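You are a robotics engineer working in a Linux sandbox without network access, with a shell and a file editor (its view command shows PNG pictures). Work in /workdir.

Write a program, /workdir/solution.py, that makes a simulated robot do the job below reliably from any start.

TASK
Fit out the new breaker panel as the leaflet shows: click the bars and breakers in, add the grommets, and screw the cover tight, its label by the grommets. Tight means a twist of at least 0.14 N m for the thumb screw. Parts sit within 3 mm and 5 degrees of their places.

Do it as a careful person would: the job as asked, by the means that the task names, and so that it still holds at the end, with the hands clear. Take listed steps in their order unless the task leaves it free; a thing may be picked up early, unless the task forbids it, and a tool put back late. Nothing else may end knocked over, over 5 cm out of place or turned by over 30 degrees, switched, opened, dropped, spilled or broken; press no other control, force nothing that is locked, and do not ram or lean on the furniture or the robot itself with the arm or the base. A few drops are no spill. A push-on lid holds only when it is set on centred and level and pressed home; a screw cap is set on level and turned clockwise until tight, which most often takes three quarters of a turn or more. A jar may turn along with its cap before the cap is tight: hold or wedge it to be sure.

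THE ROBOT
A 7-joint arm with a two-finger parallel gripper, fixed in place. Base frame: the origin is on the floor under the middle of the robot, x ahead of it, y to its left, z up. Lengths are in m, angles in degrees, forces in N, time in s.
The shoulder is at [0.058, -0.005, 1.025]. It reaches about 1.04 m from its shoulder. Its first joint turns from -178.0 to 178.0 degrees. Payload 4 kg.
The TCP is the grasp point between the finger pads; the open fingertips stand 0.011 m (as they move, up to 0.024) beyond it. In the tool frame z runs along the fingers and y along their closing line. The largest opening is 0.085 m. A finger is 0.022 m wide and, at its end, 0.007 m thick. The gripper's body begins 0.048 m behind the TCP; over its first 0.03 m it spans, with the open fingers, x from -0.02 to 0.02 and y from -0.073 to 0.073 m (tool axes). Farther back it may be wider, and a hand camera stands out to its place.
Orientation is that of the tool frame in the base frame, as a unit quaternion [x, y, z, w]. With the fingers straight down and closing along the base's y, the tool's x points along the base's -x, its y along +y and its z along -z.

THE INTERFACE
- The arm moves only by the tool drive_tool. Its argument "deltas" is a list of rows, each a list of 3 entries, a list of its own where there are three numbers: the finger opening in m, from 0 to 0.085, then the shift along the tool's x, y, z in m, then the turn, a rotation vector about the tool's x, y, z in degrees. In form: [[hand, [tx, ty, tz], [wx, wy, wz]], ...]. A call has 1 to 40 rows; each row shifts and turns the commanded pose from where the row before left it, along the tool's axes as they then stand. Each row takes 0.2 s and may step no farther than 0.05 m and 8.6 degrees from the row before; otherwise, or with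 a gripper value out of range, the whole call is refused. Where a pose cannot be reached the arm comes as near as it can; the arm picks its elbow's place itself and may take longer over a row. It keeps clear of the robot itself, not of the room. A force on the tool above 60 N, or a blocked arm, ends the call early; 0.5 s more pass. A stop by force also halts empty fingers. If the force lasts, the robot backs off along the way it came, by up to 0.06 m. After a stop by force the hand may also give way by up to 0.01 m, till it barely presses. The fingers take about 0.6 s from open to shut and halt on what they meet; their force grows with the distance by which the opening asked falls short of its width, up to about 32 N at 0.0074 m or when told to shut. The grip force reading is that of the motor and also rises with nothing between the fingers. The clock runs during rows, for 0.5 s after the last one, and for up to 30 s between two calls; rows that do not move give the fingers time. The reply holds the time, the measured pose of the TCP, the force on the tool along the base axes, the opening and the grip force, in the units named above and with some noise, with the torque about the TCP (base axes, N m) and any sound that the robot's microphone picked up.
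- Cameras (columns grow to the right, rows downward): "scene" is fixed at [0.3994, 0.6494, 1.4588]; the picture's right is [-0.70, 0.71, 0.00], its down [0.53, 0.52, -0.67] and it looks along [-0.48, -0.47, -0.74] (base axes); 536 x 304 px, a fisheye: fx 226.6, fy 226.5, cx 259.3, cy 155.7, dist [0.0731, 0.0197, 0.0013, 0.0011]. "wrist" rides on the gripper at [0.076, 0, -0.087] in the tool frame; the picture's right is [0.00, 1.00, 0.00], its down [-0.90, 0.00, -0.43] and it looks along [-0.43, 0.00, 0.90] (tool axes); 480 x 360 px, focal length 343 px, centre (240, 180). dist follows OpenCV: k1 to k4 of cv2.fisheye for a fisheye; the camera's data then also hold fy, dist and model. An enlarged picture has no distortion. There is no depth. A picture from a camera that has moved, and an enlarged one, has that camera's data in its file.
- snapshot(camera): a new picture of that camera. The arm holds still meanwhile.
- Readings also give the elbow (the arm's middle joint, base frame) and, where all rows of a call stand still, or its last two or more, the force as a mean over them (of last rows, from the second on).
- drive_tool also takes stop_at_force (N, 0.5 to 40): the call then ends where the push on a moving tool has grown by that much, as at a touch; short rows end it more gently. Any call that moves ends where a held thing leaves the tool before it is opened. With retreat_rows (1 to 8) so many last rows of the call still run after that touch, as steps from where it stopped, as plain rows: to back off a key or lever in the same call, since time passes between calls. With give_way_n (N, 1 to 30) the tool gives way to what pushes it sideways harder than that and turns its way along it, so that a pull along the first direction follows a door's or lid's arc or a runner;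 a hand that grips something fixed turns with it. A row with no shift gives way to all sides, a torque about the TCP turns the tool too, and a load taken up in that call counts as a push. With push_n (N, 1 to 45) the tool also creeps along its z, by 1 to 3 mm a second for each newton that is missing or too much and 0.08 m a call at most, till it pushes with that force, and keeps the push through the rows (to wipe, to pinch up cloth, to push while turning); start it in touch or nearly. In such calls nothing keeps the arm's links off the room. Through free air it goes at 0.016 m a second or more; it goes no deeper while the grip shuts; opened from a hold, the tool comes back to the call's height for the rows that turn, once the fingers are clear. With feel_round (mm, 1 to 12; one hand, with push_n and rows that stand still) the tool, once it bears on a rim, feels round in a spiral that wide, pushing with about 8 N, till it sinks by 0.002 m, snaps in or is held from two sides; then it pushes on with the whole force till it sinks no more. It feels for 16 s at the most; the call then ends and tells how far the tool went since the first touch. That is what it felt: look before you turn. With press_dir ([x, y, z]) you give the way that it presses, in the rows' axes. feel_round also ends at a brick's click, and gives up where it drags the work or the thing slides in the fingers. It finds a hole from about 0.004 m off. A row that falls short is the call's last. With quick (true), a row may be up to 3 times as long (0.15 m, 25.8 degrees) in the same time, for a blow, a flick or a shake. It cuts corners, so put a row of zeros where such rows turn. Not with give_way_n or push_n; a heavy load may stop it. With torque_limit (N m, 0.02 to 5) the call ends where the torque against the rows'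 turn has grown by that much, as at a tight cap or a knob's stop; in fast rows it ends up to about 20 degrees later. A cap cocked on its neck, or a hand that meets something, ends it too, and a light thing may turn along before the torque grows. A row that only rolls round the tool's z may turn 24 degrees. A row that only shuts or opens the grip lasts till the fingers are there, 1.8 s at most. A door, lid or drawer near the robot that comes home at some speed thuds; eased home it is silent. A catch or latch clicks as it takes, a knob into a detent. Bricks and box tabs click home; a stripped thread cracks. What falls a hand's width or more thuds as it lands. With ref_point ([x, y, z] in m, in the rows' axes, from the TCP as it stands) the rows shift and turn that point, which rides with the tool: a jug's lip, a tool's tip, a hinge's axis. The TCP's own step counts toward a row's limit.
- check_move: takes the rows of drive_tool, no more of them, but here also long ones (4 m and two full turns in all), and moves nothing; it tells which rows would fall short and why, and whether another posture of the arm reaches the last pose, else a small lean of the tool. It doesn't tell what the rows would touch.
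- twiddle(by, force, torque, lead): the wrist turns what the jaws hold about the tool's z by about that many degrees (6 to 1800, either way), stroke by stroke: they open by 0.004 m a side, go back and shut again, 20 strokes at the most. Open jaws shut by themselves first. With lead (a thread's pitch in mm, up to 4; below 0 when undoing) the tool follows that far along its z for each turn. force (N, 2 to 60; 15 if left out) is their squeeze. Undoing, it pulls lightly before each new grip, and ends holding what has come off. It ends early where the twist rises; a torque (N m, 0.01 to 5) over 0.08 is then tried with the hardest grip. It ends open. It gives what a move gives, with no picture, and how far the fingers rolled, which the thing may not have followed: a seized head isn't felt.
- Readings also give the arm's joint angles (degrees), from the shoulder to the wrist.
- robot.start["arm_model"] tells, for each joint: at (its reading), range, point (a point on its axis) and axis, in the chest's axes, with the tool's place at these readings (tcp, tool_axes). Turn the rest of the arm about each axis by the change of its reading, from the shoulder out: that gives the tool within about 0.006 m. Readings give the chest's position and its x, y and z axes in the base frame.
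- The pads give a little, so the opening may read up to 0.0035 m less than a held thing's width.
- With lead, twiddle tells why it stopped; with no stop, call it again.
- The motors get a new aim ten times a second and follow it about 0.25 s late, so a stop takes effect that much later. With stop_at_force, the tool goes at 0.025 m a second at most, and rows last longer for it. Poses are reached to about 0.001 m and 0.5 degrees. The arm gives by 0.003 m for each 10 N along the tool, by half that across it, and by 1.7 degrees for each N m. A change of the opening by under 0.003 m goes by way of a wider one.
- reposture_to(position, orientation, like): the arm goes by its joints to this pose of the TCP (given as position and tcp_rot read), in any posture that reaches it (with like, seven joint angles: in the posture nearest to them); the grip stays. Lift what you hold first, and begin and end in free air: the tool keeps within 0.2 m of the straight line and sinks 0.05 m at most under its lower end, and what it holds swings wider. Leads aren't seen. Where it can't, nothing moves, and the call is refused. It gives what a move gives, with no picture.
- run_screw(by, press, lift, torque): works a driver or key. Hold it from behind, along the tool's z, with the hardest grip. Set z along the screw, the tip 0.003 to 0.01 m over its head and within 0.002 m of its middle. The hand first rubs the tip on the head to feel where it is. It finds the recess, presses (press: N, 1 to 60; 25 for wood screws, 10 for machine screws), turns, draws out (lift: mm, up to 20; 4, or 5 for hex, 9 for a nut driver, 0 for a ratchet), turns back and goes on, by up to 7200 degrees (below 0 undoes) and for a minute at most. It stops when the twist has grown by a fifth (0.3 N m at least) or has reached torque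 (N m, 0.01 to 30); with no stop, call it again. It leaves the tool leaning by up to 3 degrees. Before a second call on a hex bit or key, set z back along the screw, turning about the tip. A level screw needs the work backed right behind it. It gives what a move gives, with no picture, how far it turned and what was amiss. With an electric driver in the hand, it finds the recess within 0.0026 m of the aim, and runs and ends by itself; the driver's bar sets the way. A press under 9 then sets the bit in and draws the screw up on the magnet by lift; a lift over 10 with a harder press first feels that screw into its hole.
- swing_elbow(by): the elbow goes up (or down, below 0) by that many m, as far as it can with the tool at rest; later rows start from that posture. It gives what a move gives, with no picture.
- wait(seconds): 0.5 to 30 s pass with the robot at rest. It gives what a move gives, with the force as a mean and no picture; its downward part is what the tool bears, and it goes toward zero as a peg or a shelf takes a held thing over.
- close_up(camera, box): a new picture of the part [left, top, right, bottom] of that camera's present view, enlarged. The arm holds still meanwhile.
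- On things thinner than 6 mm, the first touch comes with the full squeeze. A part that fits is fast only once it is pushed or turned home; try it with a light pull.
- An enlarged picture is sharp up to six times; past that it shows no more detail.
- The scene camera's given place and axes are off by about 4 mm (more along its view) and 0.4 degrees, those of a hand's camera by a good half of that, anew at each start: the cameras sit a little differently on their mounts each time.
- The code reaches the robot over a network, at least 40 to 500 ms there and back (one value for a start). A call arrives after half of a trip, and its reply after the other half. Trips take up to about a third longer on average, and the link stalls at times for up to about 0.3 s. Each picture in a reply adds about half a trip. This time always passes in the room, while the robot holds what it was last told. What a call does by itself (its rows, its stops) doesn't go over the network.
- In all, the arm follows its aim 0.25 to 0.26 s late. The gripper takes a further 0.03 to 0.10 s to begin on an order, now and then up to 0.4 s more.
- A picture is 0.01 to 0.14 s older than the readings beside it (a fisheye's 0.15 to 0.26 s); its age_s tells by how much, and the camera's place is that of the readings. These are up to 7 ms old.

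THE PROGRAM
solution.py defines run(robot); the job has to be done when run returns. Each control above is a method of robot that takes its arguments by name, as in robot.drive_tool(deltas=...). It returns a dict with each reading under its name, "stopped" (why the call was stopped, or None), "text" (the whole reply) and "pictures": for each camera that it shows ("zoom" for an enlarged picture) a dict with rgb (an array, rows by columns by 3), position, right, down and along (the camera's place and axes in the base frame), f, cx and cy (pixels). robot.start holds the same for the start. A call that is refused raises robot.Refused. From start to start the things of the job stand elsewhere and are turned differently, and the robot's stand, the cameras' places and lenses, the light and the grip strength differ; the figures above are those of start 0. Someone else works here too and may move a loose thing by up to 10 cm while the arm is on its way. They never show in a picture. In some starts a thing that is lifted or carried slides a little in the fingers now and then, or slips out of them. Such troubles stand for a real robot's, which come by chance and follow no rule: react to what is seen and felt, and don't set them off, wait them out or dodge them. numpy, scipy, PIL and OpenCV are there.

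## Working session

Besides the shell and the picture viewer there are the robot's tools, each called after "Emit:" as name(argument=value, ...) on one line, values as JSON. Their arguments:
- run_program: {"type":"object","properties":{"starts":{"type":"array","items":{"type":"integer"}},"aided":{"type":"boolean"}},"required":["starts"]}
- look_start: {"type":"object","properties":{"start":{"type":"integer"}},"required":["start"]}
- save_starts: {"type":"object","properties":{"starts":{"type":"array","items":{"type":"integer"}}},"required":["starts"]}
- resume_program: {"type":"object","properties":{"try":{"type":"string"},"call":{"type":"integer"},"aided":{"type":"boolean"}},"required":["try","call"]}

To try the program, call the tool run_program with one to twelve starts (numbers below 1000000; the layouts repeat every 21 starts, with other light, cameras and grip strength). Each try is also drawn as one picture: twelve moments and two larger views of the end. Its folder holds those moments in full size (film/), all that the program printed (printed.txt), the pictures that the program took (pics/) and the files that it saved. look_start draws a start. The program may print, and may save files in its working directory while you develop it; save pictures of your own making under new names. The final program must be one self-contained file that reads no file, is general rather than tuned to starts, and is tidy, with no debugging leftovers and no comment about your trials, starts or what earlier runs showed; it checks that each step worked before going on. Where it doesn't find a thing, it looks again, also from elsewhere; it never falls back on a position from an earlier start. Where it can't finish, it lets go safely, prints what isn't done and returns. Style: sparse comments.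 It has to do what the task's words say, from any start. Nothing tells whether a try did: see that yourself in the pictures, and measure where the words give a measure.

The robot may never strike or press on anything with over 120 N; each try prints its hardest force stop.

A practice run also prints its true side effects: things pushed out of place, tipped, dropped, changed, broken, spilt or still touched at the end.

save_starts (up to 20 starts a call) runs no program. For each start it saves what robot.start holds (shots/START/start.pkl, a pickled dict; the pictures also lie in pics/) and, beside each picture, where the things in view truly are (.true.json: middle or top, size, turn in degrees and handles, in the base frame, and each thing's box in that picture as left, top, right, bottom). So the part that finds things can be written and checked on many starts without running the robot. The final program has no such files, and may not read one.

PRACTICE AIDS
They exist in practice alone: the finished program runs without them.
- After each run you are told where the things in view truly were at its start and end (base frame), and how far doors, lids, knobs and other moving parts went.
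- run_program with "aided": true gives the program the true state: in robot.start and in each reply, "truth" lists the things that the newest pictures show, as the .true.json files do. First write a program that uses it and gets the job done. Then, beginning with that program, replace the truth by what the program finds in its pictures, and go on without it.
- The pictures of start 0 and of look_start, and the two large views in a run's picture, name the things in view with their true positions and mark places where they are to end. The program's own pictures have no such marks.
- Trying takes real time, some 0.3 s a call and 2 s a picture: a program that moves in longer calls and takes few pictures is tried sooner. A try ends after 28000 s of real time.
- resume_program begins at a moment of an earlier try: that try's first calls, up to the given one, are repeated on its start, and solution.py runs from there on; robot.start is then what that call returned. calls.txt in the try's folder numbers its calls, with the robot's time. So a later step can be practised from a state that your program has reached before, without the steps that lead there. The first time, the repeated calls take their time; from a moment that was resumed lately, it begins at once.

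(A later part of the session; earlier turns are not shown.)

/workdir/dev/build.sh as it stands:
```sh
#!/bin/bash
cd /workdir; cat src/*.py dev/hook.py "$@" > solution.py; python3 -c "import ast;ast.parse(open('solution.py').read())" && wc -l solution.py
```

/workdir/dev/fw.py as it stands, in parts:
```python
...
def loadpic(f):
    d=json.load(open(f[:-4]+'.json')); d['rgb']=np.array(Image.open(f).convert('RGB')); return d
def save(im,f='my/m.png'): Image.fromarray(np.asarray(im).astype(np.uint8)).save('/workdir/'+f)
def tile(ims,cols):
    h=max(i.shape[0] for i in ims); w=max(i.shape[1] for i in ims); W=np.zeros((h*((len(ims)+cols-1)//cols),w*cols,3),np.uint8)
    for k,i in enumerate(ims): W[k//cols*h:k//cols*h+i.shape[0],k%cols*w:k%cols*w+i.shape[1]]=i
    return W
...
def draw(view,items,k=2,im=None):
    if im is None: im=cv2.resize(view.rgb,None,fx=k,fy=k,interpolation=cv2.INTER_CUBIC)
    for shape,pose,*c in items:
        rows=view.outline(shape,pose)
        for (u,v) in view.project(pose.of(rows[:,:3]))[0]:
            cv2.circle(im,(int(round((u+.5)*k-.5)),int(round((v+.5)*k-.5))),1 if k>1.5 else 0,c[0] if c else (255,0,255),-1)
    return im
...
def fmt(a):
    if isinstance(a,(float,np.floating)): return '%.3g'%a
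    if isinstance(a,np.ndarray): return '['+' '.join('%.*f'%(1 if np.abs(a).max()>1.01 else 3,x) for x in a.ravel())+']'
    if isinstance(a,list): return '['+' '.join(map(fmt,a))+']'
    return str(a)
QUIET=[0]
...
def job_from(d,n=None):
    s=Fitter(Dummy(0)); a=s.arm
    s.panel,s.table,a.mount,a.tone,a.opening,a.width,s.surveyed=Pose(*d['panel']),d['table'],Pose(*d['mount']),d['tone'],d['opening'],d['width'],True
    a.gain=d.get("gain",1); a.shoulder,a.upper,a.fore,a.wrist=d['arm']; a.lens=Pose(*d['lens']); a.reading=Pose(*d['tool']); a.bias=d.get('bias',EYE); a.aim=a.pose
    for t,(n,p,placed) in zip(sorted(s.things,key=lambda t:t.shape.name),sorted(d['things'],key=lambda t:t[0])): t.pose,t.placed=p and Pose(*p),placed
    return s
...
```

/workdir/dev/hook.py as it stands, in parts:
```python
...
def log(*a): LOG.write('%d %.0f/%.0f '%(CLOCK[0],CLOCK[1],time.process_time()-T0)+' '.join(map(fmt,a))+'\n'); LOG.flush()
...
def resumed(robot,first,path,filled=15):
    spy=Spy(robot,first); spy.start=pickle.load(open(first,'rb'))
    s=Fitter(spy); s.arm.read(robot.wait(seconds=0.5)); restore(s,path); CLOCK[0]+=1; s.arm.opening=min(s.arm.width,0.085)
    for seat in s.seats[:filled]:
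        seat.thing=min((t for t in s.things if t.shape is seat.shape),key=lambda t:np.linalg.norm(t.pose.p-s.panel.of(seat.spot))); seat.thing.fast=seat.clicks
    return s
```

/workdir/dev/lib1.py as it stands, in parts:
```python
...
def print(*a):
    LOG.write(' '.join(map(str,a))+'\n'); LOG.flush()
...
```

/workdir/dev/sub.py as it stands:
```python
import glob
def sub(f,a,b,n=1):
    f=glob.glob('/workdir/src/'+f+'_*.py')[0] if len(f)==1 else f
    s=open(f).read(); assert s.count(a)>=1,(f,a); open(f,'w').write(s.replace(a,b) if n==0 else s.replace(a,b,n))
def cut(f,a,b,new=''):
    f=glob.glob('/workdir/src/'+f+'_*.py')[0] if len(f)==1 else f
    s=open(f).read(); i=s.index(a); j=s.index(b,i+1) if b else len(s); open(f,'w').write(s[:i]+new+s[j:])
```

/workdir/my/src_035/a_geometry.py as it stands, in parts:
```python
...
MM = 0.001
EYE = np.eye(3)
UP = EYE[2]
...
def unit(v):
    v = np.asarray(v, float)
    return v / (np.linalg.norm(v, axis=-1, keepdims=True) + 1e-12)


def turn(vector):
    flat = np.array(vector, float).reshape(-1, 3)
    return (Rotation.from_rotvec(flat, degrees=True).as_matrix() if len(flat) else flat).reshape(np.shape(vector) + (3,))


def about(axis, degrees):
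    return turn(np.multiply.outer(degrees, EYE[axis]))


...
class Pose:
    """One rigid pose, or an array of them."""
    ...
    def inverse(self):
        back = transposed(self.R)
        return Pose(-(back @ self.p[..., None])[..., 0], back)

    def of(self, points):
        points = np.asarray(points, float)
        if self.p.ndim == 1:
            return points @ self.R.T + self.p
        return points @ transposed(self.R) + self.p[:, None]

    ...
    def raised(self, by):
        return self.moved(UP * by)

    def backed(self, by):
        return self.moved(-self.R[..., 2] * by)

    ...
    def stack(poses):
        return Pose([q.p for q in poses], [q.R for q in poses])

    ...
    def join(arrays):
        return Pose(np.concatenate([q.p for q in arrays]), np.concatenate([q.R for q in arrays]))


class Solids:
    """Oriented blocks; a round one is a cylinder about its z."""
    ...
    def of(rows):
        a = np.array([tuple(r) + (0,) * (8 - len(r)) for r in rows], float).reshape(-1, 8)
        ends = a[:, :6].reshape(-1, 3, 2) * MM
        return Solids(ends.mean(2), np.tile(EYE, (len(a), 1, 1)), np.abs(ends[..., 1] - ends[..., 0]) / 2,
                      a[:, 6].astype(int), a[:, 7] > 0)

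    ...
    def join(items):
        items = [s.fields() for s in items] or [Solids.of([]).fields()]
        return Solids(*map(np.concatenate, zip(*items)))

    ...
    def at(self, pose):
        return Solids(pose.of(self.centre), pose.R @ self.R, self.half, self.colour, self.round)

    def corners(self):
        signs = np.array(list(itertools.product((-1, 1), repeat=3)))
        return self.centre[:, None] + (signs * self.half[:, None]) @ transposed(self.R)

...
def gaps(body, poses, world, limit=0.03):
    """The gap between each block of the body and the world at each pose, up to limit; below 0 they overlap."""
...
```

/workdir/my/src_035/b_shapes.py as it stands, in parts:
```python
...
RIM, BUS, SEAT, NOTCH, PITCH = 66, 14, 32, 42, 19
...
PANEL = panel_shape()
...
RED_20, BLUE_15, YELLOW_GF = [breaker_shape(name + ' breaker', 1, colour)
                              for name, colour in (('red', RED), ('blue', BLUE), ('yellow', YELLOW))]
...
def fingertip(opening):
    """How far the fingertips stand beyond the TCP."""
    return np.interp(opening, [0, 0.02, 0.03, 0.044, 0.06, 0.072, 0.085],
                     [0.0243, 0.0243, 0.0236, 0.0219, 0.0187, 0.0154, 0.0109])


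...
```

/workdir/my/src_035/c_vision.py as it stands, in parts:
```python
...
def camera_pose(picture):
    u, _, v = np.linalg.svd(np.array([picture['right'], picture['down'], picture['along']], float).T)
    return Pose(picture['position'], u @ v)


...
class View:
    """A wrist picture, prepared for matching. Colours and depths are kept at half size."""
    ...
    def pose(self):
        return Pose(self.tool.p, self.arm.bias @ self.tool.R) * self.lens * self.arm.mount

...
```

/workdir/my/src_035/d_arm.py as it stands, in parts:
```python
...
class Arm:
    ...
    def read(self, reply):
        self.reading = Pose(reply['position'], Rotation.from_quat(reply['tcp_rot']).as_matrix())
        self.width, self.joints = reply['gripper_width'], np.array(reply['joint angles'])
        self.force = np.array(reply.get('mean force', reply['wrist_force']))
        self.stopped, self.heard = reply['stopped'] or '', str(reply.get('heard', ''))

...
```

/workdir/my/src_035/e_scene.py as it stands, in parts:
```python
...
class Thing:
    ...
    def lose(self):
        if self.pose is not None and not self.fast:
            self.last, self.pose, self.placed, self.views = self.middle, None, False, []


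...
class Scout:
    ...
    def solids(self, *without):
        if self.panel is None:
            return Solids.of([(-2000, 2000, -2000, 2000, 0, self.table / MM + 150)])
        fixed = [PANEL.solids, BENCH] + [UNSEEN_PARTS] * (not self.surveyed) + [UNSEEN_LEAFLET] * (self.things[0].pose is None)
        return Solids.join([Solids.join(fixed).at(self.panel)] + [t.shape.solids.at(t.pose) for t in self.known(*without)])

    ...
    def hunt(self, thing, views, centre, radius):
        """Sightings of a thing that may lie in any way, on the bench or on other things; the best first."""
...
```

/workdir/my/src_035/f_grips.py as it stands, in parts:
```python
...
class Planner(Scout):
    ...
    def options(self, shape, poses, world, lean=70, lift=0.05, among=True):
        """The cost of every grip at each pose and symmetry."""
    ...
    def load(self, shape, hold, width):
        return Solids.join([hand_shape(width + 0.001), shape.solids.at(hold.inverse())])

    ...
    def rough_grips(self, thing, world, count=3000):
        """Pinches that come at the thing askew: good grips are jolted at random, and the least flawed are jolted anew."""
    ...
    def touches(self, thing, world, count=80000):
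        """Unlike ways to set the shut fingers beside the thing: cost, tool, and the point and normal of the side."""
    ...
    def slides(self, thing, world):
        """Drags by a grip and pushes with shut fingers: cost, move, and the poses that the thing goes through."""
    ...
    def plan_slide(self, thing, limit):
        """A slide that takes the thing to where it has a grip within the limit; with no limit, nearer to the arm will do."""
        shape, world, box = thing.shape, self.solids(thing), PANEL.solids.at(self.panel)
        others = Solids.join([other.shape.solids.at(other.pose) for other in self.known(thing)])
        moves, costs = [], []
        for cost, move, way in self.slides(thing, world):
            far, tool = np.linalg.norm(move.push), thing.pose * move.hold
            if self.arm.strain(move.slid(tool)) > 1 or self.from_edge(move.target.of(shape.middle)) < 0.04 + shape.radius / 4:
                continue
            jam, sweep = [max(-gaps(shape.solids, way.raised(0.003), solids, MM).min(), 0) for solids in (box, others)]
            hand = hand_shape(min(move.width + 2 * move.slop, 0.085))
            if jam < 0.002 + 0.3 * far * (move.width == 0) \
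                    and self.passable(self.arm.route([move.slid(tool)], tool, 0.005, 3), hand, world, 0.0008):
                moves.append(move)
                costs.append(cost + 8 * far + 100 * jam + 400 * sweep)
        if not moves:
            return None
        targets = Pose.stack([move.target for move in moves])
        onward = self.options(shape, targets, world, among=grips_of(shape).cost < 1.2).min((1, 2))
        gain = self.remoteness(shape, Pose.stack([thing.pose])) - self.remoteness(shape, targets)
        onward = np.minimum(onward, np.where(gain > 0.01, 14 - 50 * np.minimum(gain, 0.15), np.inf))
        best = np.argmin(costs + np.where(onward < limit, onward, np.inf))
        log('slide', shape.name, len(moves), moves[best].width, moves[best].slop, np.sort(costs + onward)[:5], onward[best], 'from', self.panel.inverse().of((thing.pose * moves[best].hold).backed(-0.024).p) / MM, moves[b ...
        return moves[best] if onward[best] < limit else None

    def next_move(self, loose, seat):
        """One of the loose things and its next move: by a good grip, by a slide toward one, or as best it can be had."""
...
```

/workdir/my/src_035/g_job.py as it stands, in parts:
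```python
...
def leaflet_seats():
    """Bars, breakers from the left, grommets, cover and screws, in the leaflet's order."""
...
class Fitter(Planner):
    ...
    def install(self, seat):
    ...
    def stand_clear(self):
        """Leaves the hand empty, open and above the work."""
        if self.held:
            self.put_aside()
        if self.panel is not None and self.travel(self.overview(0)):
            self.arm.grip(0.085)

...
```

```bash
cd /workdir && cat > dev/t97.py <<'E'
exec(open('/workdir/dev/fw.py').read())
d=pickle.load(open('/workdir/runs/037_start248/state_survey.pkl','rb')); s=job_from(d)
for seat in s.seats[:11]:
    t=next(t for t in s.things if t.shape is seat.shape and not t.placed); t.pose=s.panel*Pose(seat.spot); t.placed=t.fast=True; seat.thing=t
th=next(t for t in s.things if t.shape is BLUE_15 and not t.placed); th.pose=None
views=[]
for n in (466,468,470,472):
    pic=loadpic(f'/workdir/runs/035_start248/pics/{n}_wrist.png'); s.arm.reading=camera_pose(pic)*s.arm.lens.inverse(); s.arm.width=0.085
    views.append(View(pic,s.arm))
found=s.hunt(th,views[2:],np.array([0.751,0.084,0.771]),0.1)
th.pose=found[0].pose; print(th.middle*1000, s.panel.inverse().of(th.middle)/MM, (s.panel.inverse()*th.pose).R)
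print(s.panel.inverse().of(th.pose.of(th.shape.solids.corners().reshape(-1,3)))/MM)
d['things']=[(t.shape.name,None if t.pose is None else (t.pose.p,t.pose.R),t.placed) for t in s.things]; d['call']=426
pickle.dump(d,open('/workdir/my/s248.pkl','wb'))
save(tile([draw(v,[(th.shape,th.pose)]) for v in views[2:]],2))
t=time.time()
try: print(s.next_move([th],s.seats[11]))
except Failure as e: print(e)
print(time.time()-t)
w=s.solids(th)
print('rough',len(s.rough_grips(th,w)))
for c,tool,p,n in s.touches(th,w): print(c,s.panel.inverse().of(p)/MM,n@s.panel.R,(s.panel.inverse()*tool).R[:,2])
E
OMP_NUM_THREADS=1 timeout 400 python3 -u dev/t97.py
```

```text
    hunt blue breaker [122.2 -49.2 30.6] [0.776 -0.007 0.631] [81.2 65.3 37.8 56.1 106.6] 4.72 
    hunt blue breaker [120.2 -48.8 33.1] [0.650 -0.000 0.760] [56.1 58.5 19.4 30.7 116.4] 5.34 
    hunt blue breaker [125.8 -45.2 38.2] [0.804 0.267 0.532] [57.6 62.6 19.2 29.8 97.1] 7.61 
    hunt blue breaker [120.0 -45.5 8.6] [-1.000 0.000 0.000] [55.4 63.3 29.3 24.9 59.8] 11.6
[751.06  83.52 771.  ] [122.18 -49.21  30.61] [[ 0.63  0.11 -0.77]
 [-0.06  0.99  0.09]
 [ 0.78 -0.01  0.63]]
[[139.47 -89.47   1.81]
 [101.31 -85.18  33.05]
 [147.54 -13.91   1.28]
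 [109.39  -9.61  32.51]
 [150.77 -90.58  15.77]
 [112.61 -86.29  47.01]
 [158.85 -15.02  15.24]
 [120.69 -10.72  46.48]
 [103.01 -69.27  32.93]
 [ 94.92 -68.35  39.56]
 [107.69 -25.52  32.63]
 [ 99.59 -24.61  39.25]
 [114.32 -70.38  46.9 ]
 [106.22 -69.46  53.52]
 [118.99 -26.63  46.59]
 [110.9  -25.72  53.21]
 [ 98.51 -58.46  42.59]
 [ 90.8  -57.59  48.9 ]
 [ 99.36 -50.5   42.54]
 [ 91.65 -49.64  48.85]
 [104.79 -59.08  50.35]
 [ 97.08 -58.21  56.66]
 [105.64 -51.12  50.29]
 [ 97.93 -50.25  56.6 ]]
there is no grip for the blue breaker
40.52733778953552
rough 4
0.9270160497342599 [119.08 -10.67  28.45] [0.11 0.99 0.  ] [-0.05  0.23 -0.97]
1.105217240917945 [138.45 -12.8   20.33] [0.11 0.99 0.  ] [ 0.27 -0.02 -0.96]
1.2522843920751048 [131.82 -12.    33.5 ] [0.11 0.99 0.  ] [ 0.2   0.16 -0.97]
1.6601825638757097 [111.32 -25.84  41.26] [0.11 0.99 0.  ] [-0.12  0.25 -0.96]
1.7357273828926767 [121.41 -10.83  42.02] [0.11 0.99 0.  ] [-0.09  0.27 -0.96]
2.2096144810670957 [111.74 -76.65  44.62] [-0.99  0.11  0.  ] [ 0.17 -0.04 -0.98]
2.3342464903324722 [105.34 -59.9   51.13] [-0.99  0.11  0.  ] [ 0.23  0.08 -0.97]
2.9866487689838355 [ 92.8  -53.77  50.81] [-0.99  0.11  0.  ] [ 0.21  0.2  -0.96]
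4.211165952808133 [ 97.13 -65.41  41.87] [-0.99  0.11  0.  ] [ 0.14  0.45 -0.88]
6.483378673849271 [ 97.44 -58.27  53.14] [-0.11 -0.99  0.  ] [ 0.46  0.06 -0.88]
```

View /workdir/my/m.png

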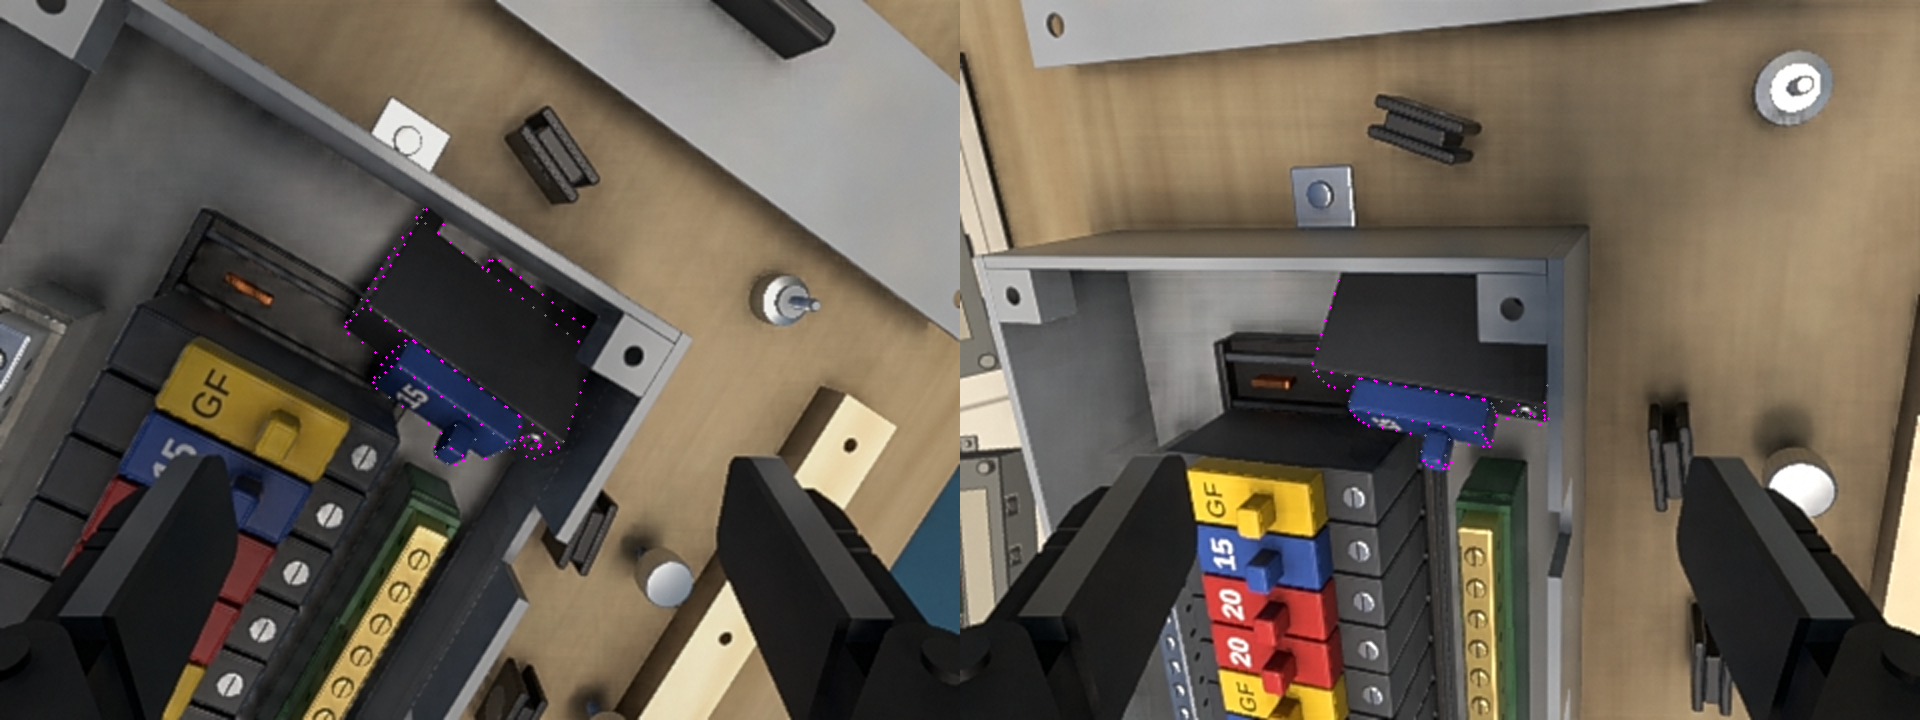

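```bash
cd /workdir && sed -n 60,150p src/e_scene.py; sed -n '/^def gaps/,/^$/p' src/a_geometry.py; sed -n '/^class Pose/,/^class Solids/p' src/a_geometry.py; ls runs | sed 's/_start.*//' | uniq -c | tr '\n' ' '; ls runs/*/notes.pkl | wc -l; grep -l "notes.pkl" dev/*.py
```

```text
        self.likely = self.fit > 0.45 and self.colour > 0 and self.share > 0.1 and not self.mistaken
        self.sound = self.fit > 0.58 and self.edge > 0.28 and self.share > 0.2 and coloured and not self.mistaken


class Scout:
    """Knows where things are, and moves the hand among them."""

    def __init__(self, robot):
        self.arm, self.random = Arm(robot), np.random.default_rng(1)
        self.panel, self.table, self.surveyed = None, TABLE_HEIGHT, False
        self.things = [Thing(shape) for shape, count in STOCK for _ in range(count)]

    def known(self, *without):
        return [thing for thing in self.things if thing.pose is not None and thing not in without]

    def solids(self, *without):
        if self.panel is None:
            return Solids.of([(-2000, 2000, -2000, 2000, 0, self.table / MM + 150)])
        fixed = [PANEL.solids, BENCH] + [UNSEEN_PARTS] * (not self.surveyed) + [UNSEEN_LEAFLET] * (self.things[0].pose is None)
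        return Solids.join([Solids.join(fixed).at(self.panel)] + [t.shape.solids.at(t.pose) for t in self.known(*without)])

    def scenery(self, *without):
        return Solids.join([PANEL.looks.at(self.panel), BENCH.at(self.panel)]
                           + [t.shape.looks.at(t.pose) for t in self.known(*without)])

    def on_panel(self, x, y, z=0):
        return self.panel.of(np.array([x, y, z]) * MM)

    def from_edge(self, points):
        """How far points are inside the bench's outline."""
        top = BENCH[:1].at(self.panel)
        return (top.half[0] - np.abs((points - top.centre[0]) @ top.R[0]))[..., :2].min(-1)

    def passable(self, route, body, world, margin):
        """Whether the route is in reach and keeps the margin; straight over its ends, their own room will do."""
        strain = self.arm.strain(route)
        if strain.max() > max(1, strain[0] + 0.05):
            return False
        gap = gaps(body, route, world, margin + MM).min(1)
        sweep = np.linalg.norm(np.diff(route.of(body.centre)[..., :2], axis=0), axis=-1).min(1)
        gone = np.r_[0, np.cumsum(sweep + 0.0004 * angle_of(transposed(route.R[:-1]) @ route.R[1:]))]
        wanted = np.minimum(margin, np.minimum(gap[0] + 0.4 * gone, gap[-1] + 0.4 * (gone[-1] - gone)))
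        return bool(np.all(gap >= wanted - 3e-4))

    def arch(self, stops, body, world, margin, spread):
        """A way along the stops, lifted no higher than it takes to clear the world."""
        arm = self.arm
        legs = [arm.route([b], a, 0.02, 8)[1:] for a, b in zip(stops, stops[1:])]
        base, corners = Pose.join([Pose.stack(stops[:1])] + legs), np.cumsum([len(leg) for leg in legs])
        spans, z = arm.posture(base)[1], base.p[:, 2].copy()
        waiting, needs = np.arange(len(base)), np.full(len(base), -np.inf)
        for rise in RISES:
            clear = gaps(body, arm.drawn_in(base[waiting].raised(rise), spans[waiting]), world, margin + MM).min(1) > margin
            needs[waiting[clear]] = z[waiting[clear]] + rise if rise else -np.inf
            waiting = waiting[~clear]
            if not len(waiting):
                break
        else:
            return None
        z, bends = np.maximum(z, maximum_filter1d(needs, spread)), [0]
        while bends[-1] < len(z) - 1:
            slopes = (z[bends[-1] + 1:] - z[bends[-1]]) / np.arange(1, len(z) - bends[-1])
            bends.append(bends[-1] + 1 + np.nonzero(slopes > slopes.max() - 1e-6)[0][-1])
        index = np.union1d(bends, corners)
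        lifted = arm.drawn_in(base[index].moved(np.outer(np.interp(index, bends, z[bends]) - base.p[index, 2], UP)), spans[index])
        return [lifted[i] for i in range(len(index)) if i or z[0] > base.p[0, 2]] + stops[-1:] * int(z[-1] > base.p[-1, 2])

    def way(self, end, body, world, margin=0.015, start=None, laden=False, over=()):
        """The stops of a short and clear way, best over one of the given spots; or None. A load is lifted free first."""
        arm, start = self.arm, start or self.arm.aim
        half, plans = arm.line(start, end, 2)[1], [[start, end], [start, start.backed(0.05), end.backed(0.05), end]]
        for radius, turns in itertools.product((0.66, 0.56, 0.46), ([half.R], [plumb(half.R)], [plumb(start.R), plumb(end.R)])):
            hub = np.r_[arm.shoulder[:2] + unit((half.p - arm.shoulder)[:2]) * radius, half.p[2]]
            plans.append([start] + [Pose(hub, R) for R in turns] + [end])

        def length(stops):
            poses = Pose.stack(stops)
            overboard = max(0.05 - self.from_edge(poses.p[1:]).min(), 0) if laden else 0
            return np.linalg.norm(np.diff(poses.p, axis=0), axis=1).sum() + 0.01 * len(stops) + 10 * overboard

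        if not laden and self.passable(arm.route([end], start, 0.01, 4), body, world, margin):
            return [end]
        plans = [[start, Pose(np.r_[spot[:2], half.p[2]], half.R), end] for spot in over] + sorted(plans, key=length)
        for plan, spread in itertools.product(plans, (3, 11)):
            stops = self.arch(plan, body, world, margin + 0.004, spread)
            if stops and self.passable(arm.route(stops, start, 0.01, 4), body, world, margin):
                return stops
        return None

    def travel(self, end, settle=2):
        """Takes the empty hand to a pose."""
def gaps(body, poses, world, limit=0.03):
    """The gap between each block of the body and the world at each pose, up to limit; below 0 they overlap."""
    result = np.full((len(poses), len(body)), limit)
    extent = (np.abs(world.R) @ world.half[..., None])[..., 0] + limit
    world_low, world_high = world.centre - extent, world.centre + extent
    for first in range(0, len(poses), 400):
        part = poses[first:first + 400]
        centres, axes = part.of(body.centre), part.R[:, None] @ body.R
        extent = (np.abs(axes) @ body.half[..., None])[..., 0]
        low, high = centres - extent, centres + extent
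        k, j = np.nonzero(((low.min(0)[:, None] < world_high) & (high.max(0)[:, None] > world_low)).all(-1))
        n, pair = np.nonzero(((low[:, k] < world_high[j]) & (high[:, k] > world_low[j])).all(-1))
        k, j = k[pair], j[pair]
        t, a, b = np.einsum('ni,nij->nj', centres[n, k] - world.centre[j], world.R[j]), world.half[j], body.half[k]
        C = transposed(world.R[j]) @ axes[n, k]
        A = np.abs(C)
        gap = np.maximum((np.abs(t) - a - np.einsum('nij,nj->ni', A, b)).max(1),
                         (np.abs(np.einsum('ni,nij->nj', t, C)) - b - np.einsum('ni,nij->nj', a, A)).max(1))
        n, k, t, a, b, C, A, gap = [x[gap < limit] for x in (n, k, t, a, b, C, A, gap)]
        for i in range(3):
            u, v = (i + 1) % 3, (i + 2) % 3
            length = np.sqrt(np.maximum(1 - C[:, i] ** 2, 1e-4))
            apart = np.abs(t[:, v, None] * C[:, u] - t[:, u, None] * C[:, v]) - a[:, u, None] * A[:, v] - a[:, v, None] * A[:, u] \
                - b[:, [1, 2, 0]] * A[:, i][:, [2, 0, 1]] - b[:, [2, 0, 1]] * A[:, i][:, [1, 2, 0]]
            gap = np.maximum(gap, np.where(length > 0.05, apart / length, -1).max(1))
        np.minimum.at(result, (first + n, k), gap)
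    return result

class Pose:
    """One rigid pose, or an array of them."""

    def __init__(self, p=(0, 0, 0), R=EYE):
        self.p, self.R = np.array(p, float), np.array(R, float)

    def __mul__(self, other):
        return Pose(self.p + (self.R @ other.p[..., None])[..., 0], self.R @ other.R)

    def __getitem__(self, index):
        return Pose(self.p[index], self.R[index])

    def __len__(self):
        return len(self.p)

    def inverse(self):
        back = transposed(self.R)
        return Pose(-(back @ self.p[..., None])[..., 0], back)

    def of(self, points):
        points = np.asarray(points, float)
        if self.p.ndim == 1:
            return points @ self.R.T + self.p
        return points @ transposed(self.R) + self.p[:, None]

    def moved(self, by):
        return Pose(self.p + by, self.R)

    def raised(self, by):
        return self.moved(UP * by)

    def backed(self, by):
        return self.moved(-self.R[..., 2] * by)

    @property
    def yaw(self):
        return np.degrees(np.arctan2(self.R[1, 0], self.R[0, 0]))

    @staticmethod
    def stack(poses):
        return Pose([q.p for q in poses], [q.R for q in poses])

    @staticmethod
    def join(arrays):
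        return Pose(np.concatenate([q.p for q in arrays]), np.concatenate([q.R for q in arrays]))


class Solids:
      1 002       1 003       2 004       2 005       1 006       1 007       4 008       1 009       2 010       2 011       9 012       2 013       4 014       1 015       4 016      10 017      12 018      12 019      12 025      12 026      12 027      12 028       1 030       1 031       1 032       1 033       1 034      12 035       1 037 26
dev/hn.py
dev/hook.py
dev/t22.py
```

```bash
cd /workdir && grep -l "next_move\|plan_snatch\|plan_slide" dev/t*.py; for f in $(grep -l "plan_snatch\|plan_slide\|no grip" dev/t*.py | head -5); do echo "== $f"; head -45 $f | cut -c1-260; done; python3 -c "import mujoco" ; python3 -c "import pybullet"; grep -h "no grip\|snatch\|^[0-9]* [0-9/]* slide" runs/0[12]*/log.txt | cut -c1-140 | wc -l; grep -c DROP runs/02[567]*/log.txt | tr '\n' ' '
```

```text
dev/t20.py
dev/t71.py
dev/t80.py
dev/t81.py
dev/t93.py
dev/t97.py
== dev/t80.py
exec(open('/workdir/dev/fw.py').read())
d=keeps('/workdir/runs/025_start210')[-1]; s=job_from(d)
print([(t.shape.name,(s.panel.inverse().of(t.middle)/MM).round()) for t in s.things if t.pose is not None and not t.placed])
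t=[t for t in s.things if t.shape is SCREW and t.pose.R[2,2]<0][0]
print(s.panel.p,s.panel.yaw,np.linalg.norm((t.middle-s.arm.shoulder)[:2]), s.panel.inverse().of(s.arm.shoulder)/MM)
w=s.solids(t)
print(s.options(SCREW,Pose.stack([t.pose]),w).min())
print([(g[0],g[2],g[3]) for g in s.rough_grips(t,w)])
ts=list(s.touches(t,w)); print(len(ts))
for c,tool,p,n in ts: print(c,s.panel.inverse().of(p)/MM,n@s.panel.R,(s.panel.inverse()*tool).R[:,2],s.arm.strain(tool))
print(s.plan_slide(t,np.inf))
== dev/t93.py
exec(open('/workdir/dev/fw.py').read())
r='/workdir/runs/027_start226'; ks=[]; f=open(r+'/keep.pkl','rb')
while True:
    try: ks.append(pickle.load(f))
    except EOFError: break
d=[k for k in ks if k['call']==232][0]; s=job_from(d)
th=min([t for t in s.things if t.shape is RED_20],key=lambda t:np.linalg.norm(t.pose.p-d['pose'][0]))
print([(round(g[0],2),g[2],g[3]) for g in s.rough_grips(th,s.solids(th))]); print(s.plan_snatch(th))
160
runs/025_start200/log.txt:0 runs/025_start201/log.txt:0 runs/025_start202/log.txt:0 runs/025_start203/log.txt:1 runs/025_start204/log.txt:0 runs/025_start205/log.txt:0 runs/025_start206/log.txt:3 runs/025_start207/log.txt:0 runs/025_start208/log.txt:0 runs/025_start209/log.txt:0 runs/025_start210/log.txt:0 runs/025_start211/log.txt:4 runs/026_start212/log.txt:0 runs/026_start213/log.txt:1 runs/026_start214/log.txt:0 runs/026_start215/log.txt:0 runs/026_start216/log.txt:0 runs/026_start217/log.txt:0 runs/026_start218/log.txt:2 runs/026_start219/log.txt:0 runs/026_start220/log.txt:2 runs/026_start221/log.txt:3 runs/026_start223/log.txt:2 runs/026_start224/log.txt:1 runs/027_start222/log.txt:0 runs/027_start225/log.txt:1 runs/027_start226/log.txt:2 runs/027_start227/log.txt:2 runs/027_start228/log.txt:0 runs/027_start229/log.txt:1 runs/027_start230/log.txt:1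 runs/027_start231/log.txt:1 runs/027_start232/log.txt:1 runs/027_start233/log.txt:1 runs/027_start234/log.txt:4 runs/027_start235/log.txt:1 Traceback (most recent call last):
  File "<string>", line 1, in <module>
    import pybullet
ModuleNotFoundError: No module named 'pybullet'
```

```bash
cd /workdir && sed -n 1,30p dev/t71.py | cut -c1-240; python3 - <<'E'
import pickle
d=pickle.load(open('/workdir/my/lay_0.pkl','rb')); print(type(d), list(d) if isinstance(d,dict) else len(d))
E
sed -n '/^def bar_shape/,/^$/p;/^GROMMET/,/^[A-Z]/p;/^SCREW/,/^[A-Z]/p' src/b_shapes.py; grep -n "RISES" src/*.py | head -2
```

```text
exec(open('/workdir/dev/hn.py').read())
for call in (64,130,223):
    s,thing,vs,t,pose=case(114,call); thing.pose=pose; seat=s.seats[0]; print('case',call)
    for _ in range(6):
        t0=time.time(); th,m=s.next_move([thing],seat); thing.pose=m.target; print('  %.1fs'%(time.time()-t0))
        if m.final: break
<class 'dict'> ['panel', 'table', 'mount', 'tone', 'bias', 'lens', 'width', 'opening', 'arm', 'tool', 'things']
def bar_shape(name, colour):
    xs = np.arange(-60, 61, 12)
    marks = [row for x in xs for side in (1, -1) for row in ring((x, 6 * side, 7), 1.8, 1, side, 4)]
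    rows = [(-70, 70, -6, 6, 0, 14, colour)]
    return Shape(name, rows, colour, 6, marks, HALF_TURNS[:2], [SIDES[i] for i in (0, 1, 3, 5)],
                 rows + [disc(x, 0, 3.4, 14, 15.6, colour) for x in xs], 0.8,
                 [(0, R) for R in about(0, [90, 180, 270])] + [(12, EYE), (-12, EYE)])

GROMMET = Shape('grommet', mirrored(-15, 15, 2.5, 6.5, 0, 24, BLACK, x=(1,)) + [(-10, 10, -2.5, 2.5, 0, 24, BLACK)],
                BLACK, 3.5, same=HALF_TURNS, rests=[SIDES[i] for i in (0, 1, 3)], bevel=1.2, twins=[(0, about(1, 90))])
COVER = cover_shape()
SCREW = Shape('thumb screw', [disc(0, 0, *part, STEEL) for part in ((9.5, 18.5, 28), (6, 13.3, 18.5), (2.4, 0, 13.3))],
              STEEL, 3.5, same=about(2, np.arange(0, 360, 15)), rests=about(1, [0, 67, 90, 180]), bevel=0.5)
LEAFLET = Shape('leaflet', [(-210, 210, 0, 300, -4, 0, WHITE)], WHITE, 14, rests=[about(0, 60)])
src/e_scene.py:9:RISES = np.r_[0:120:7, 135, 160, 190, 240, 300] * MM
src/e_scene.py:111:        for rise in RISES:
```

```bash
cd /workdir && cat > dev/t98.py <<'E'
exec(open('/workdir/dev/fw.py').read())
import mujoco
rng=np.random.default_rng(0)
def geoms(S,extra=''):
    out=''
    for c,R,h in zip(S.centre,S.R,S.half):
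        if h.min()<2e-4: continue
        q=Rotation.from_matrix(R).as_quat()[[3,0,1,2]]
        out+=f'<geom type="box" pos="{c[0]} {c[1]} {c[2]}" size="{h[0]} {h[1]} {h[2]}" quat="{q[0]} {q[1]} {q[2]} {q[3]}" {extra}/>'
    return out
seats=leaflet_seats(); cases=[]
for k in list(range(0,12))*1:
    seat=seats[k]; sh=seat.shape
    stabs=Solids.of([(x-1.4,x+1.4,12.5,27.5,BUS,20.5) for x in np.arange(-5.5,6)*PITCH])
    W=Solids.join([PANEL.solids,stabs]+[e.shape.solids.at(Pose(e.spot)) for e in seats[:k]])
    xml=f'<mujoco><option timestep="0.001" cone="elliptic"/><default><geom friction="0.6" solref="0.008 1"/></default><worldbody><geom type="plane" size="2 2 .1"/>{geoms(W)}<body><freejoint/>{geoms(sh.solids)}</body></worldbody></mujoco>'
    m=mujoco.MjModel.from_xml_string(xml); d=mujoco.MjData(m)
    end=seat.spot+seat.hover; n=int(12+(end[0]+0.19)/0.006)
    for i in range(n):
        a=np.array([-0.19,rng.uniform(-0.04,0.1),0]) if k>1 else np.array([rng.uniform(-0.15,0.05),-0.12,0])
        t=min(rng.uniform(0,1.15),1); p=a+(end-a)*t; p[:2]+=rng.normal(size=2)*[0.003,0.012]
        p[2]=(0.066 if k<3 else 0.084)+0.02-(t==1)*rng.uniform(0,0.02)
        yaw=rng.normal()*50*(1-t)*0.6
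        mujoco.mj_resetData(m,d); d.qpos[:3]=p; d.qpos[3:]=Rotation.from_matrix(turn(rng.normal(size=3)*4)@about(2,yaw)).as_quat()[[3,0,1,2]]
        d.qvel[:3]=unit((end-a)*[1,1,0])*0.1*(t<1)+rng.normal(size=3)*[0.05,0.1,0]; d.qvel[3:]=rng.normal(size=3)*3
        mujoco.mj_step(m,d,1500)
        pose=Pose(d.qpos[:3].copy(),Rotation.from_quat(d.qpos[3:][[1,2,3,0]]).as_matrix()); c=pose.of(sh.middle)
        if abs(c[0])<0.16 and abs(c[1])<0.095:
            g=gaps(sh.solids,Pose(np.outer(np.arange(0,0.09,0.004),UP),np.tile(EYE,(23,1,1)))*pose,W).min(1)
            cases.append((k,pose.p,pose.R,g.min()))
pickle.dump(cases,open('/workdir/my/drops.pkl','wb'))
g=np.array([c[3] for c in cases]); ks=np.array([c[0] for c in cases])
print(len(cases),[(lim,(g<-lim*MM).sum()) for lim in (0.5,1,2,4)],np.bincount(ks),np.bincount(ks[g<-MM]))
E
time OMP_NUM_THREADS=1 timeout 500 python3 -u dev/t98.py
cat > dev/t99.py <<'E'
exec(open('/workdir/dev/fw.py').read())
QUIET[0]=1
cases=pickle.load(open('/workdir/my/drops.pkl','rb'))
def make(i):
    k,p,R,g=cases[i]; s=job_from(pickle.load(open(f'/workdir/my/lay_{i%21}.pkl','rb')))
    for seat in s.seats[:k]:
        t=next(t for t in s.things if t.shape is seat.shape and not t.placed); t.pose=s.panel*Pose(seat.spot); t.placed=t.fast=True; seat.thing=t
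    th=next(t for t in s.things if t.shape is s.seats[k].shape and not t.placed); th.pose=s.panel*Pose(p,R)
    return s,th,s.seats[k]
if __name__=='__main__' and len(sys.argv)>1:
    for i in eval(sys.argv[1]):
        s,th,seat=make(i); t0=time.process_time()
        try:
            _,m=s.next_move([th],seat); kind='push' if m.push is not None and not m.width else 'drag' if m.push is not None else 'snatch' if m.rough else 'final' if m.final else 'stage'
        except Failure: kind='FAIL'
        print(i,kind,cases[i][0],th.shape.name.split()[0],fmt(s.panel.inverse().of(th.middle)/MM),fmt(cases[i][2][:,2]),fmt(cases[i][2][:,1]),'lift %.1f'%(cases[i][3]/MM),'%.0fs'%(time.process_time()-t0),flush=True)
E
(OMP_NUM_THREADS=1 timeout 480 python3 -u dev/t99.py "range(0,len(cases),4)" > /tmp/a0.txt 2>&1 &); OMP_NUM_THREADS=1 timeout 480 python3 -u dev/t99.py "[i for i,c in enumerate(cases) if c[3]<-0.001]" > /tmp/a1.txt 2>&1; awk '{print $2}' /tmp/a0.txt | sort | uniq -c; grep FAIL /tmp/a0.txt; echo; cat /tmp/a1.txt
```

```text
491 [(0.5, np.int64(10)), (1, np.int64(8)), (2, np.int64(7)), (4, np.int64(5))] [38 27 27 28 35 37 42 43 50 52 55 57] [0 0 0 0 0 1 1 2 1 0 2 1]
      1 FAIL
     25 final
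     39 stage
40 FAIL 1 ground [25.8 -83.2 12.0] [0.002 -1.000 0.000] [-0.000 0.000 1.000] lift -0.0 11s

166 drag 5 blue [-130.4 -40.5 44.0] [-0.107 -0.994 -0.000] [-0.000 -0.000 1.000] lift -1.1 15s
222 drag 6 yellow [-133.0 35.8 44.9] [0.012 -0.108 0.994] [-0.108 0.988 0.109] lift -4.0 15s
254 push 7 red [-115.1 55.2 54.3] [-0.462 -0.633 0.621] [0.817 -0.032 0.576] lift -3.4 9s
276 drag 7 red [115.4 -42.3 31.2] [0.215 0.976 -0.011] [-0.891 0.201 0.407] lift -9.7 7s
286 push 8 red [-122.6 56.2 52.4] [-0.966 0.014 0.259] [-0.237 0.362 -0.901] lift -5.6 14s
401 push 10 yellow [-115.1 63.5 38.5] [-0.007 0.515 -0.857] [1.000 0.004 -0.005] lift -5.6 27s
423 push 10 yellow [-105.3 62.3 42.2] [0.526 0.375 -0.764] [-0.851 0.231 -0.472] lift -4.8 5s
440 push 11 blue [110.8 70.4 53.0] [0.925 0.212 0.314] [0.306 0.070 -0.949] lift -3.6 10s
real	0m12.728s
user	0m12.635s
sys	0m0.088s
```

```bash
cd /workdir && pkill -f t99.py; (OMP_NUM_THREADS=1 timeout 570 python3 -u dev/t99.py "range(0,len(cases),2)" > /tmp/a0.txt 2>&1 &); OMP_NUM_THREADS=1 timeout 560 python3 -u dev/t99.py "range(1,len(cases),2)" > /tmp/a1.txt 2>&1; sleep 10; cat /tmp/a0.txt /tmp/a1.txt | sort -n > my/census0.txt; awk '{print $2}' my/census0.txt | sort | uniq -c; grep -v "final\|stage" my/census0.txt
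```

```text
     10 FAIL
     15 drag
    134 final
     16 push
      4 snatch
    306 stage
1 FAIL 0 neutral [4.0 83.7 13.0] [-0.000 -0.000 1.000] [0.015 1.000 0.000] lift -0.0 7s
6 FAIL 0 neutral [-1.9 83.9 12.0] [-0.001 1.000 -0.000] [0.000 -0.000 -1.000] lift -0.0 9s
13 FAIL 0 neutral [12.7 82.2 13.0] [0.000 -0.000 1.000] [-0.023 1.000 0.000] lift -0.0 7s
15 push 0 neutral [-13.9 34.2 23.7] [-0.000 0.712 0.702] [-0.000 0.702 -0.712] lift -0.0 7s
17 push 0 neutral [5.0 43.3 38.2] [0.384 0.337 0.860] [0.396 0.781 -0.482] lift -0.0 6s
19 push 0 neutral [-32.4 -81.8 40.0] [-0.000 -0.705 0.709] [-0.000 0.709 0.705] lift -0.0 4s
21 FAIL 0 neutral [3.9 79.5 42.1] [-0.045 0.946 -0.321] [0.000 -0.322 -0.947] lift -0.0 7s
26 FAIL 0 neutral [14.0 82.6 13.0] [0.000 -0.000 1.000] [-0.007 1.000 0.000] lift -0.0 7s
34 snatch 0 neutral [-5.2 61.8 43.9] [0.002 0.505 0.863] [-0.076 0.861 -0.503] lift -0.0 7s
37 snatch 0 neutral [9.9 34.0 23.6] [-0.000 -0.764 -0.645] [0.000 -0.645 0.764] lift -0.0 11s
38 FAIL 1 ground [-5.5 -81.9 12.0] [-0.005 -1.000 0.000] [0.000 0.000 1.000] lift -0.0 10s
39 FAIL 1 ground [-28.3 -82.7 13.0] [0.000 -0.000 1.000] [-0.014 1.000 0.000] lift -0.0 9s
40 FAIL 1 ground [25.8 -83.2 12.0] [0.002 -1.000 0.000] [-0.000 0.000 1.000] lift -0.0 9s
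46 FAIL 1 ground [-31.2 -83.8 13.0] [0.000 -0.000 1.000] [-0.005 1.000 0.000] lift -0.0 8s
47 FAIL 1 ground [-10.1 -82.6 13.0] [0.000 -0.000 1.000] [-0.010 1.000 0.000] lift -0.0 8s
55 drag 1 ground [10.0 -70.5 44.5] [-0.000 0.001 1.000] [-0.012 1.000 -0.001] lift -0.0 12s
93 push 3 double [-70.6 53.4 77.4] [1.000 0.019 -0.011] [-0.022 0.869 -0.495] lift -0.0 10s
151 drag 4 red [10.4 -42.4 46.1] [0.964 -0.226 0.143] [0.267 0.815 -0.515] lift -0.0 12s
166 drag 5 blue [-130.4 -40.5 44.0] [-0.107 -0.994 -0.000] [-0.000 -0.000 1.000] lift -1.1 13s
222 drag 6 yellow [-133.0 35.8 44.9] [0.012 -0.108 0.994] [-0.108 0.988 0.109] lift -4.0 13s
226 drag 6 yellow [-48.9 69.4 74.1] [-0.160 0.986 0.047] [0.987 0.160 0.000] lift -0.0 13s
229 drag 6 yellow [76.0 -37.5 43.2] [0.926 0.320 -0.201] [-0.378 0.785 -0.490] lift -0.0 10s
254 push 7 red [-115.1 55.2 54.3] [-0.462 -0.633 0.621] [0.817 -0.032 0.576] lift -3.4 7s
255 push 7 red [-112.1 57.7 38.9] [-0.194 0.370 -0.908] [0.981 0.073 -0.180] lift -0.6 10s
258 drag 7 red [-131.7 16.5 44.0] [-0.082 0.997 -0.000] [0.000 -0.000 -1.000] lift -0.0 4s
276 drag 7 red [115.4 -42.3 31.2] [0.215 0.976 -0.011] [-0.891 0.201 0.407] lift -9.7 5s
286 push 8 red [-122.6 56.2 52.4] [-0.966 0.014 0.259] [-0.237 0.362 -0.901] lift -5.6 12s
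290 drag 8 red [-8.2 52.0 67.2] [0.998 0.058 -0.033] [-0.067 0.866 -0.495] lift -0.0 8s
308 push 8 red [30.8 37.0 75.2] [-0.997 -0.070 0.044] [-0.082 0.845 -0.529] lift -0.0 10s
317 push 8 red [121.1 60.5 53.1] [0.681 -0.544 -0.490] [-0.665 -0.179 -0.725] lift -0.0 5s
344 drag 9 blue [115.6 46.1 29.2] [0.649 0.761 -0.013] [-0.761 0.649 -0.009] lift -0.1 6s
345 drag 9 blue [107.2 42.6 33.9] [0.217 0.974 0.067] [-0.924 0.183 0.336] lift -0.0 7s
347 snatch 9 blue [120.3 -36.4 28.9] [1.000 0.012 -0.003] [-0.012 0.987 -0.158] lift -0.1 12s
363 push 9 blue [51.5 51.3 67.6] [0.949 0.274 -0.157] [-0.316 0.824 -0.471] lift -0.0 8s
369 drag 9 blue [113.1 -54.6 29.2] [0.145 -0.989 -0.003] [0.989 0.145 -0.000] lift -0.5 7s
371 push 9 blue [121.1 1.7 25.8] [0.804 -0.560 -0.201] [0.572 0.820 0.002] lift -0.0 6s
374 drag 9 blue [25.0 40.6 73.5] [0.998 0.057 -0.033] [-0.066 0.859 -0.507] lift -0.0 9s
392 drag 10 yellow [114.7 30.8 58.1] [-0.887 0.316 0.336] [-0.343 0.035 -0.939] lift -0.0 6s
401 push 10 yellow [-115.1 63.5 38.5] [-0.007 0.515 -0.857] [1.000 0.004 -0.005] lift -5.6 16s
408 snatch 10 yellow [-26.5 34.0 77.1] [0.979 -0.171 0.107] [0.202 0.830 -0.519] lift -0.0 15s
409 drag 10 yellow [126.1 42.3 49.4] [0.766 0.225 0.603] [-0.199 0.974 -0.110] lift -0.1 5s
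423 push 10 yellow [-105.3 62.3 42.2] [0.526 0.375 -0.764] [-0.851 0.231 -0.472] lift -4.8 4s
440 push 11 blue [110.8 70.4 53.0] [0.925 0.212 0.314] [0.306 0.070 -0.949] lift -3.6 9s
450 push 11 blue [-142.6 54.1 75.4] [-0.774 0.428 0.467] [0.445 0.892 -0.080] lift -0.0 10s
473 push 11 blue [-15.4 44.9 71.3] [-0.940 0.297 -0.170] [0.342 0.816 -0.466] lift -0.0 10s
```

```bash
cd /workdir/dev && python3 - <<'E'
from sub import *
sub('f', """        moves, costs = [], []
        for cost, move, way in self.slides(thing, world):""", """        moves, costs = [], []

        def depth(way, solids):
            gap = gaps(shape.solids, way.raised(0.003), solids, MM).min(1)
            return max(min(gap[0], 0) - gap.min(), 0)

        for cost, move, way in self.slides(thing, world):""")
sub('f', """            jam, sweep = [max(-gaps(shape.solids, way.raised(0.003), solids, MM).min(), 0) for solids in (box, others)]
""", """            jam, sweep = depth(way, box), depth(way, others)
""")
E
cd /workdir && cat > dev/t100.py <<'E'
exec(open('/workdir/dev/fw.py').read())
for seed in range(3):
    s=job_from(pickle.load(open('/workdir/my/s248.pkl','rb'))); s.random=np.random.default_rng(seed)
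    th=next(t for t in s.things if t.shape is BLUE_15 and not t.placed); w=s.solids(th)
    if not seed:
        print('options',s.options(th.shape,Pose.stack([th.pose]),w).min())
        for c,tool,width,slop in s.rough_grips(th,w):
            T=s.panel.inverse()*tool; print(round(c,1),width,slop,T.backed(-fingertip(width)).p/MM,T.R[:,2],T.R[:,1])
    t=time.time()
    try: print(s.next_move([th],s.seats[11]))
    except Failure as e: print(e)
    print(time.time()-t)
E
OMP_NUM_THREADS=1 timeout 400 python3 -u dev/t100.py
```

```text
options inf
1.4 0.044 0.004 [118.39 -47.75  50.46] [ 0.23 -0.04 -0.97] [-0.09 -1.    0.02]
1.5 0.044 0.004 [119.36 -48.46  50.42] [ 0.33 -0.11 -0.94] [ 0.19  0.98 -0.04]
2.3 0.044 0.009 [105.08 -43.71  43.34] [ 0.18  0.02 -0.98] [-0.5  -0.86 -0.11]
2.7 0.044 0.009 [109.53 -40.66  44.13] [-0.02  0.03 -1.  ] [0.58 0.81 0.01]
slide blue breaker 5 0.044 0.004 [3.6 3.6 4.0 4.1 4.1] 1.56 from [110.9 -47.2 47.1] [0.0 30.0 0.0] [0.108 -0.024 -0.994] to [122.2 -19.2 30.6] -6.73e-15
(<__main__.Thing object at 0x7f2023e90950>, <__main__.Move object at 0x7f20101d0e90>)
8.565601348876953
slide blue breaker 5 0.044 0.004 [3.5 3.8 4.1 4.1 inf] 1.56 from [122.0 -48.0 46.7] [0.0 30.0 0.0] [0.312 -0.033 -0.949] to [122.2 -19.2 30.6] -6.73e-15
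(<__main__.Thing object at 0x7f200ff06dd0>, <__main__.Move object at 0x7f20100eb0b0>)
8.259588956832886
slide blue breaker 3 0.044 0.004 [3.7 3.7 4.1] 1.56 from [107.8 -46.1 43.9] [0.0 30.0 0.0] [0.115 -0.012 -0.993] to [122.2 -19.2 30.6] -6.73e-15
(<__main__.Thing object at 0x7f200ff079d0>, <__main__.Move object at 0x7f20100eb0b0>)
7.087730407714844
```

```bash
cd /workdir && cat > dev/x11.py <<'E'
def run(robot):
    s=resumed(robot,'/workdir/shots/248/start.pkl','/workdir/my/s248.pkl',11); arm=s.arm
    try:
        next(t for t in s.things if t.shape is BLUE_15 and not t.placed).lose()
        s.install(s.seats[11]); log('FILLED'); s.stand_clear()
    except Exception: log(traceback.format_exc())
E
dev/build.sh dev/x11.py
```

```text
2303 solution.py
```

Emit:
resume_program(try="035_start248", call=426)

```text
start 248: the program ran to its end; ended at 1042 s after 86 calls; force stops 0; side effects: none; picture: runs/038_start248/film.png
truly, at the start (base frame, m): cable grommet middle [0.604, 0.101, 0.752], turned -43.0 degrees; cable grommet middle [0.672, 0.057, 0.752], turned -37.0 degrees; cable grommet middle [0.805, 0.039, 0.752], turned -155.0 degrees; panel cover middle [0.88, -0.06, 0.77], turned 45.0 degrees; neutral bar middle [0.418, 0.175, 0.748], turned 171.0 degrees; ground bar middle [0.529, 0.18, 0.748], turned 125.0 degrees; main breaker middle [0.351, 0.274, 0.775], turned -13.0 degrees; double breaker middle [0.288, 0.367, 0.775], turned -158.0 degrees; breaker middle [0.606, 0.439, 0.775], turned 134.0 degrees; breaker middle [0.505, 0.336, 0.775], turned -44.0 degrees; breaker middle [0.361, 0.458, 0.775], turned -93.0 degrees; breaker middle [0.402, 0.389, 0.775], turned -53.0 degrees; breaker middle [0.426, 0.593, 0.775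], turned -14.0 degrees; breaker middle [0.623, 0.525, 0.775], turned -58.0 degrees; breaker middle [0.619, 0.383, 0.775], turned -50.0 degrees; breaker middle [0.496, 0.415, 0.775], turned 144.0 degrees
truly, at the end (base frame, m): cable grommet middle [0.604, 0.101, 0.752], turned -43.0 degrees; cable grommet middle [0.672, 0.057, 0.752], turned -37.0 degrees; cable grommet middle [0.805, 0.039, 0.752], turned -155.0 degrees; panel cover middle [0.88, -0.06, 0.77], turned 45.0 degrees; neutral bar middle [0.746, 0.251, 0.78], turned -45.0 degrees; ground bar middle [0.654, 0.159, 0.78], turned 135.0 degrees; main breaker middle [0.633, 0.272, 0.789], turned -45.0 degrees; double breaker middle [0.66, 0.246, 0.789], turned -45.0 degrees; breaker middle [0.68, 0.225, 0.789], turned -45.0 degrees; breaker middle [0.693, 0.212, 0.789], turned -45.0 degrees; breaker middle [0.76, 0.145, 0.79], turned -45.0 degrees; breaker middle [0.72, 0.185, 0.789], turned -45.0 degrees; breaker middle [0.734, 0.172, 0.789], turned -45.0 degrees; breaker middle [0.774, 0.131, 0.789], turned -45.0 degrees; breaker middle [0.707, 0.199, 0.789], turned -44.0 degrees; breaker middle [0.747, 0.158, 0.789], turned -45.0 degrees
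```

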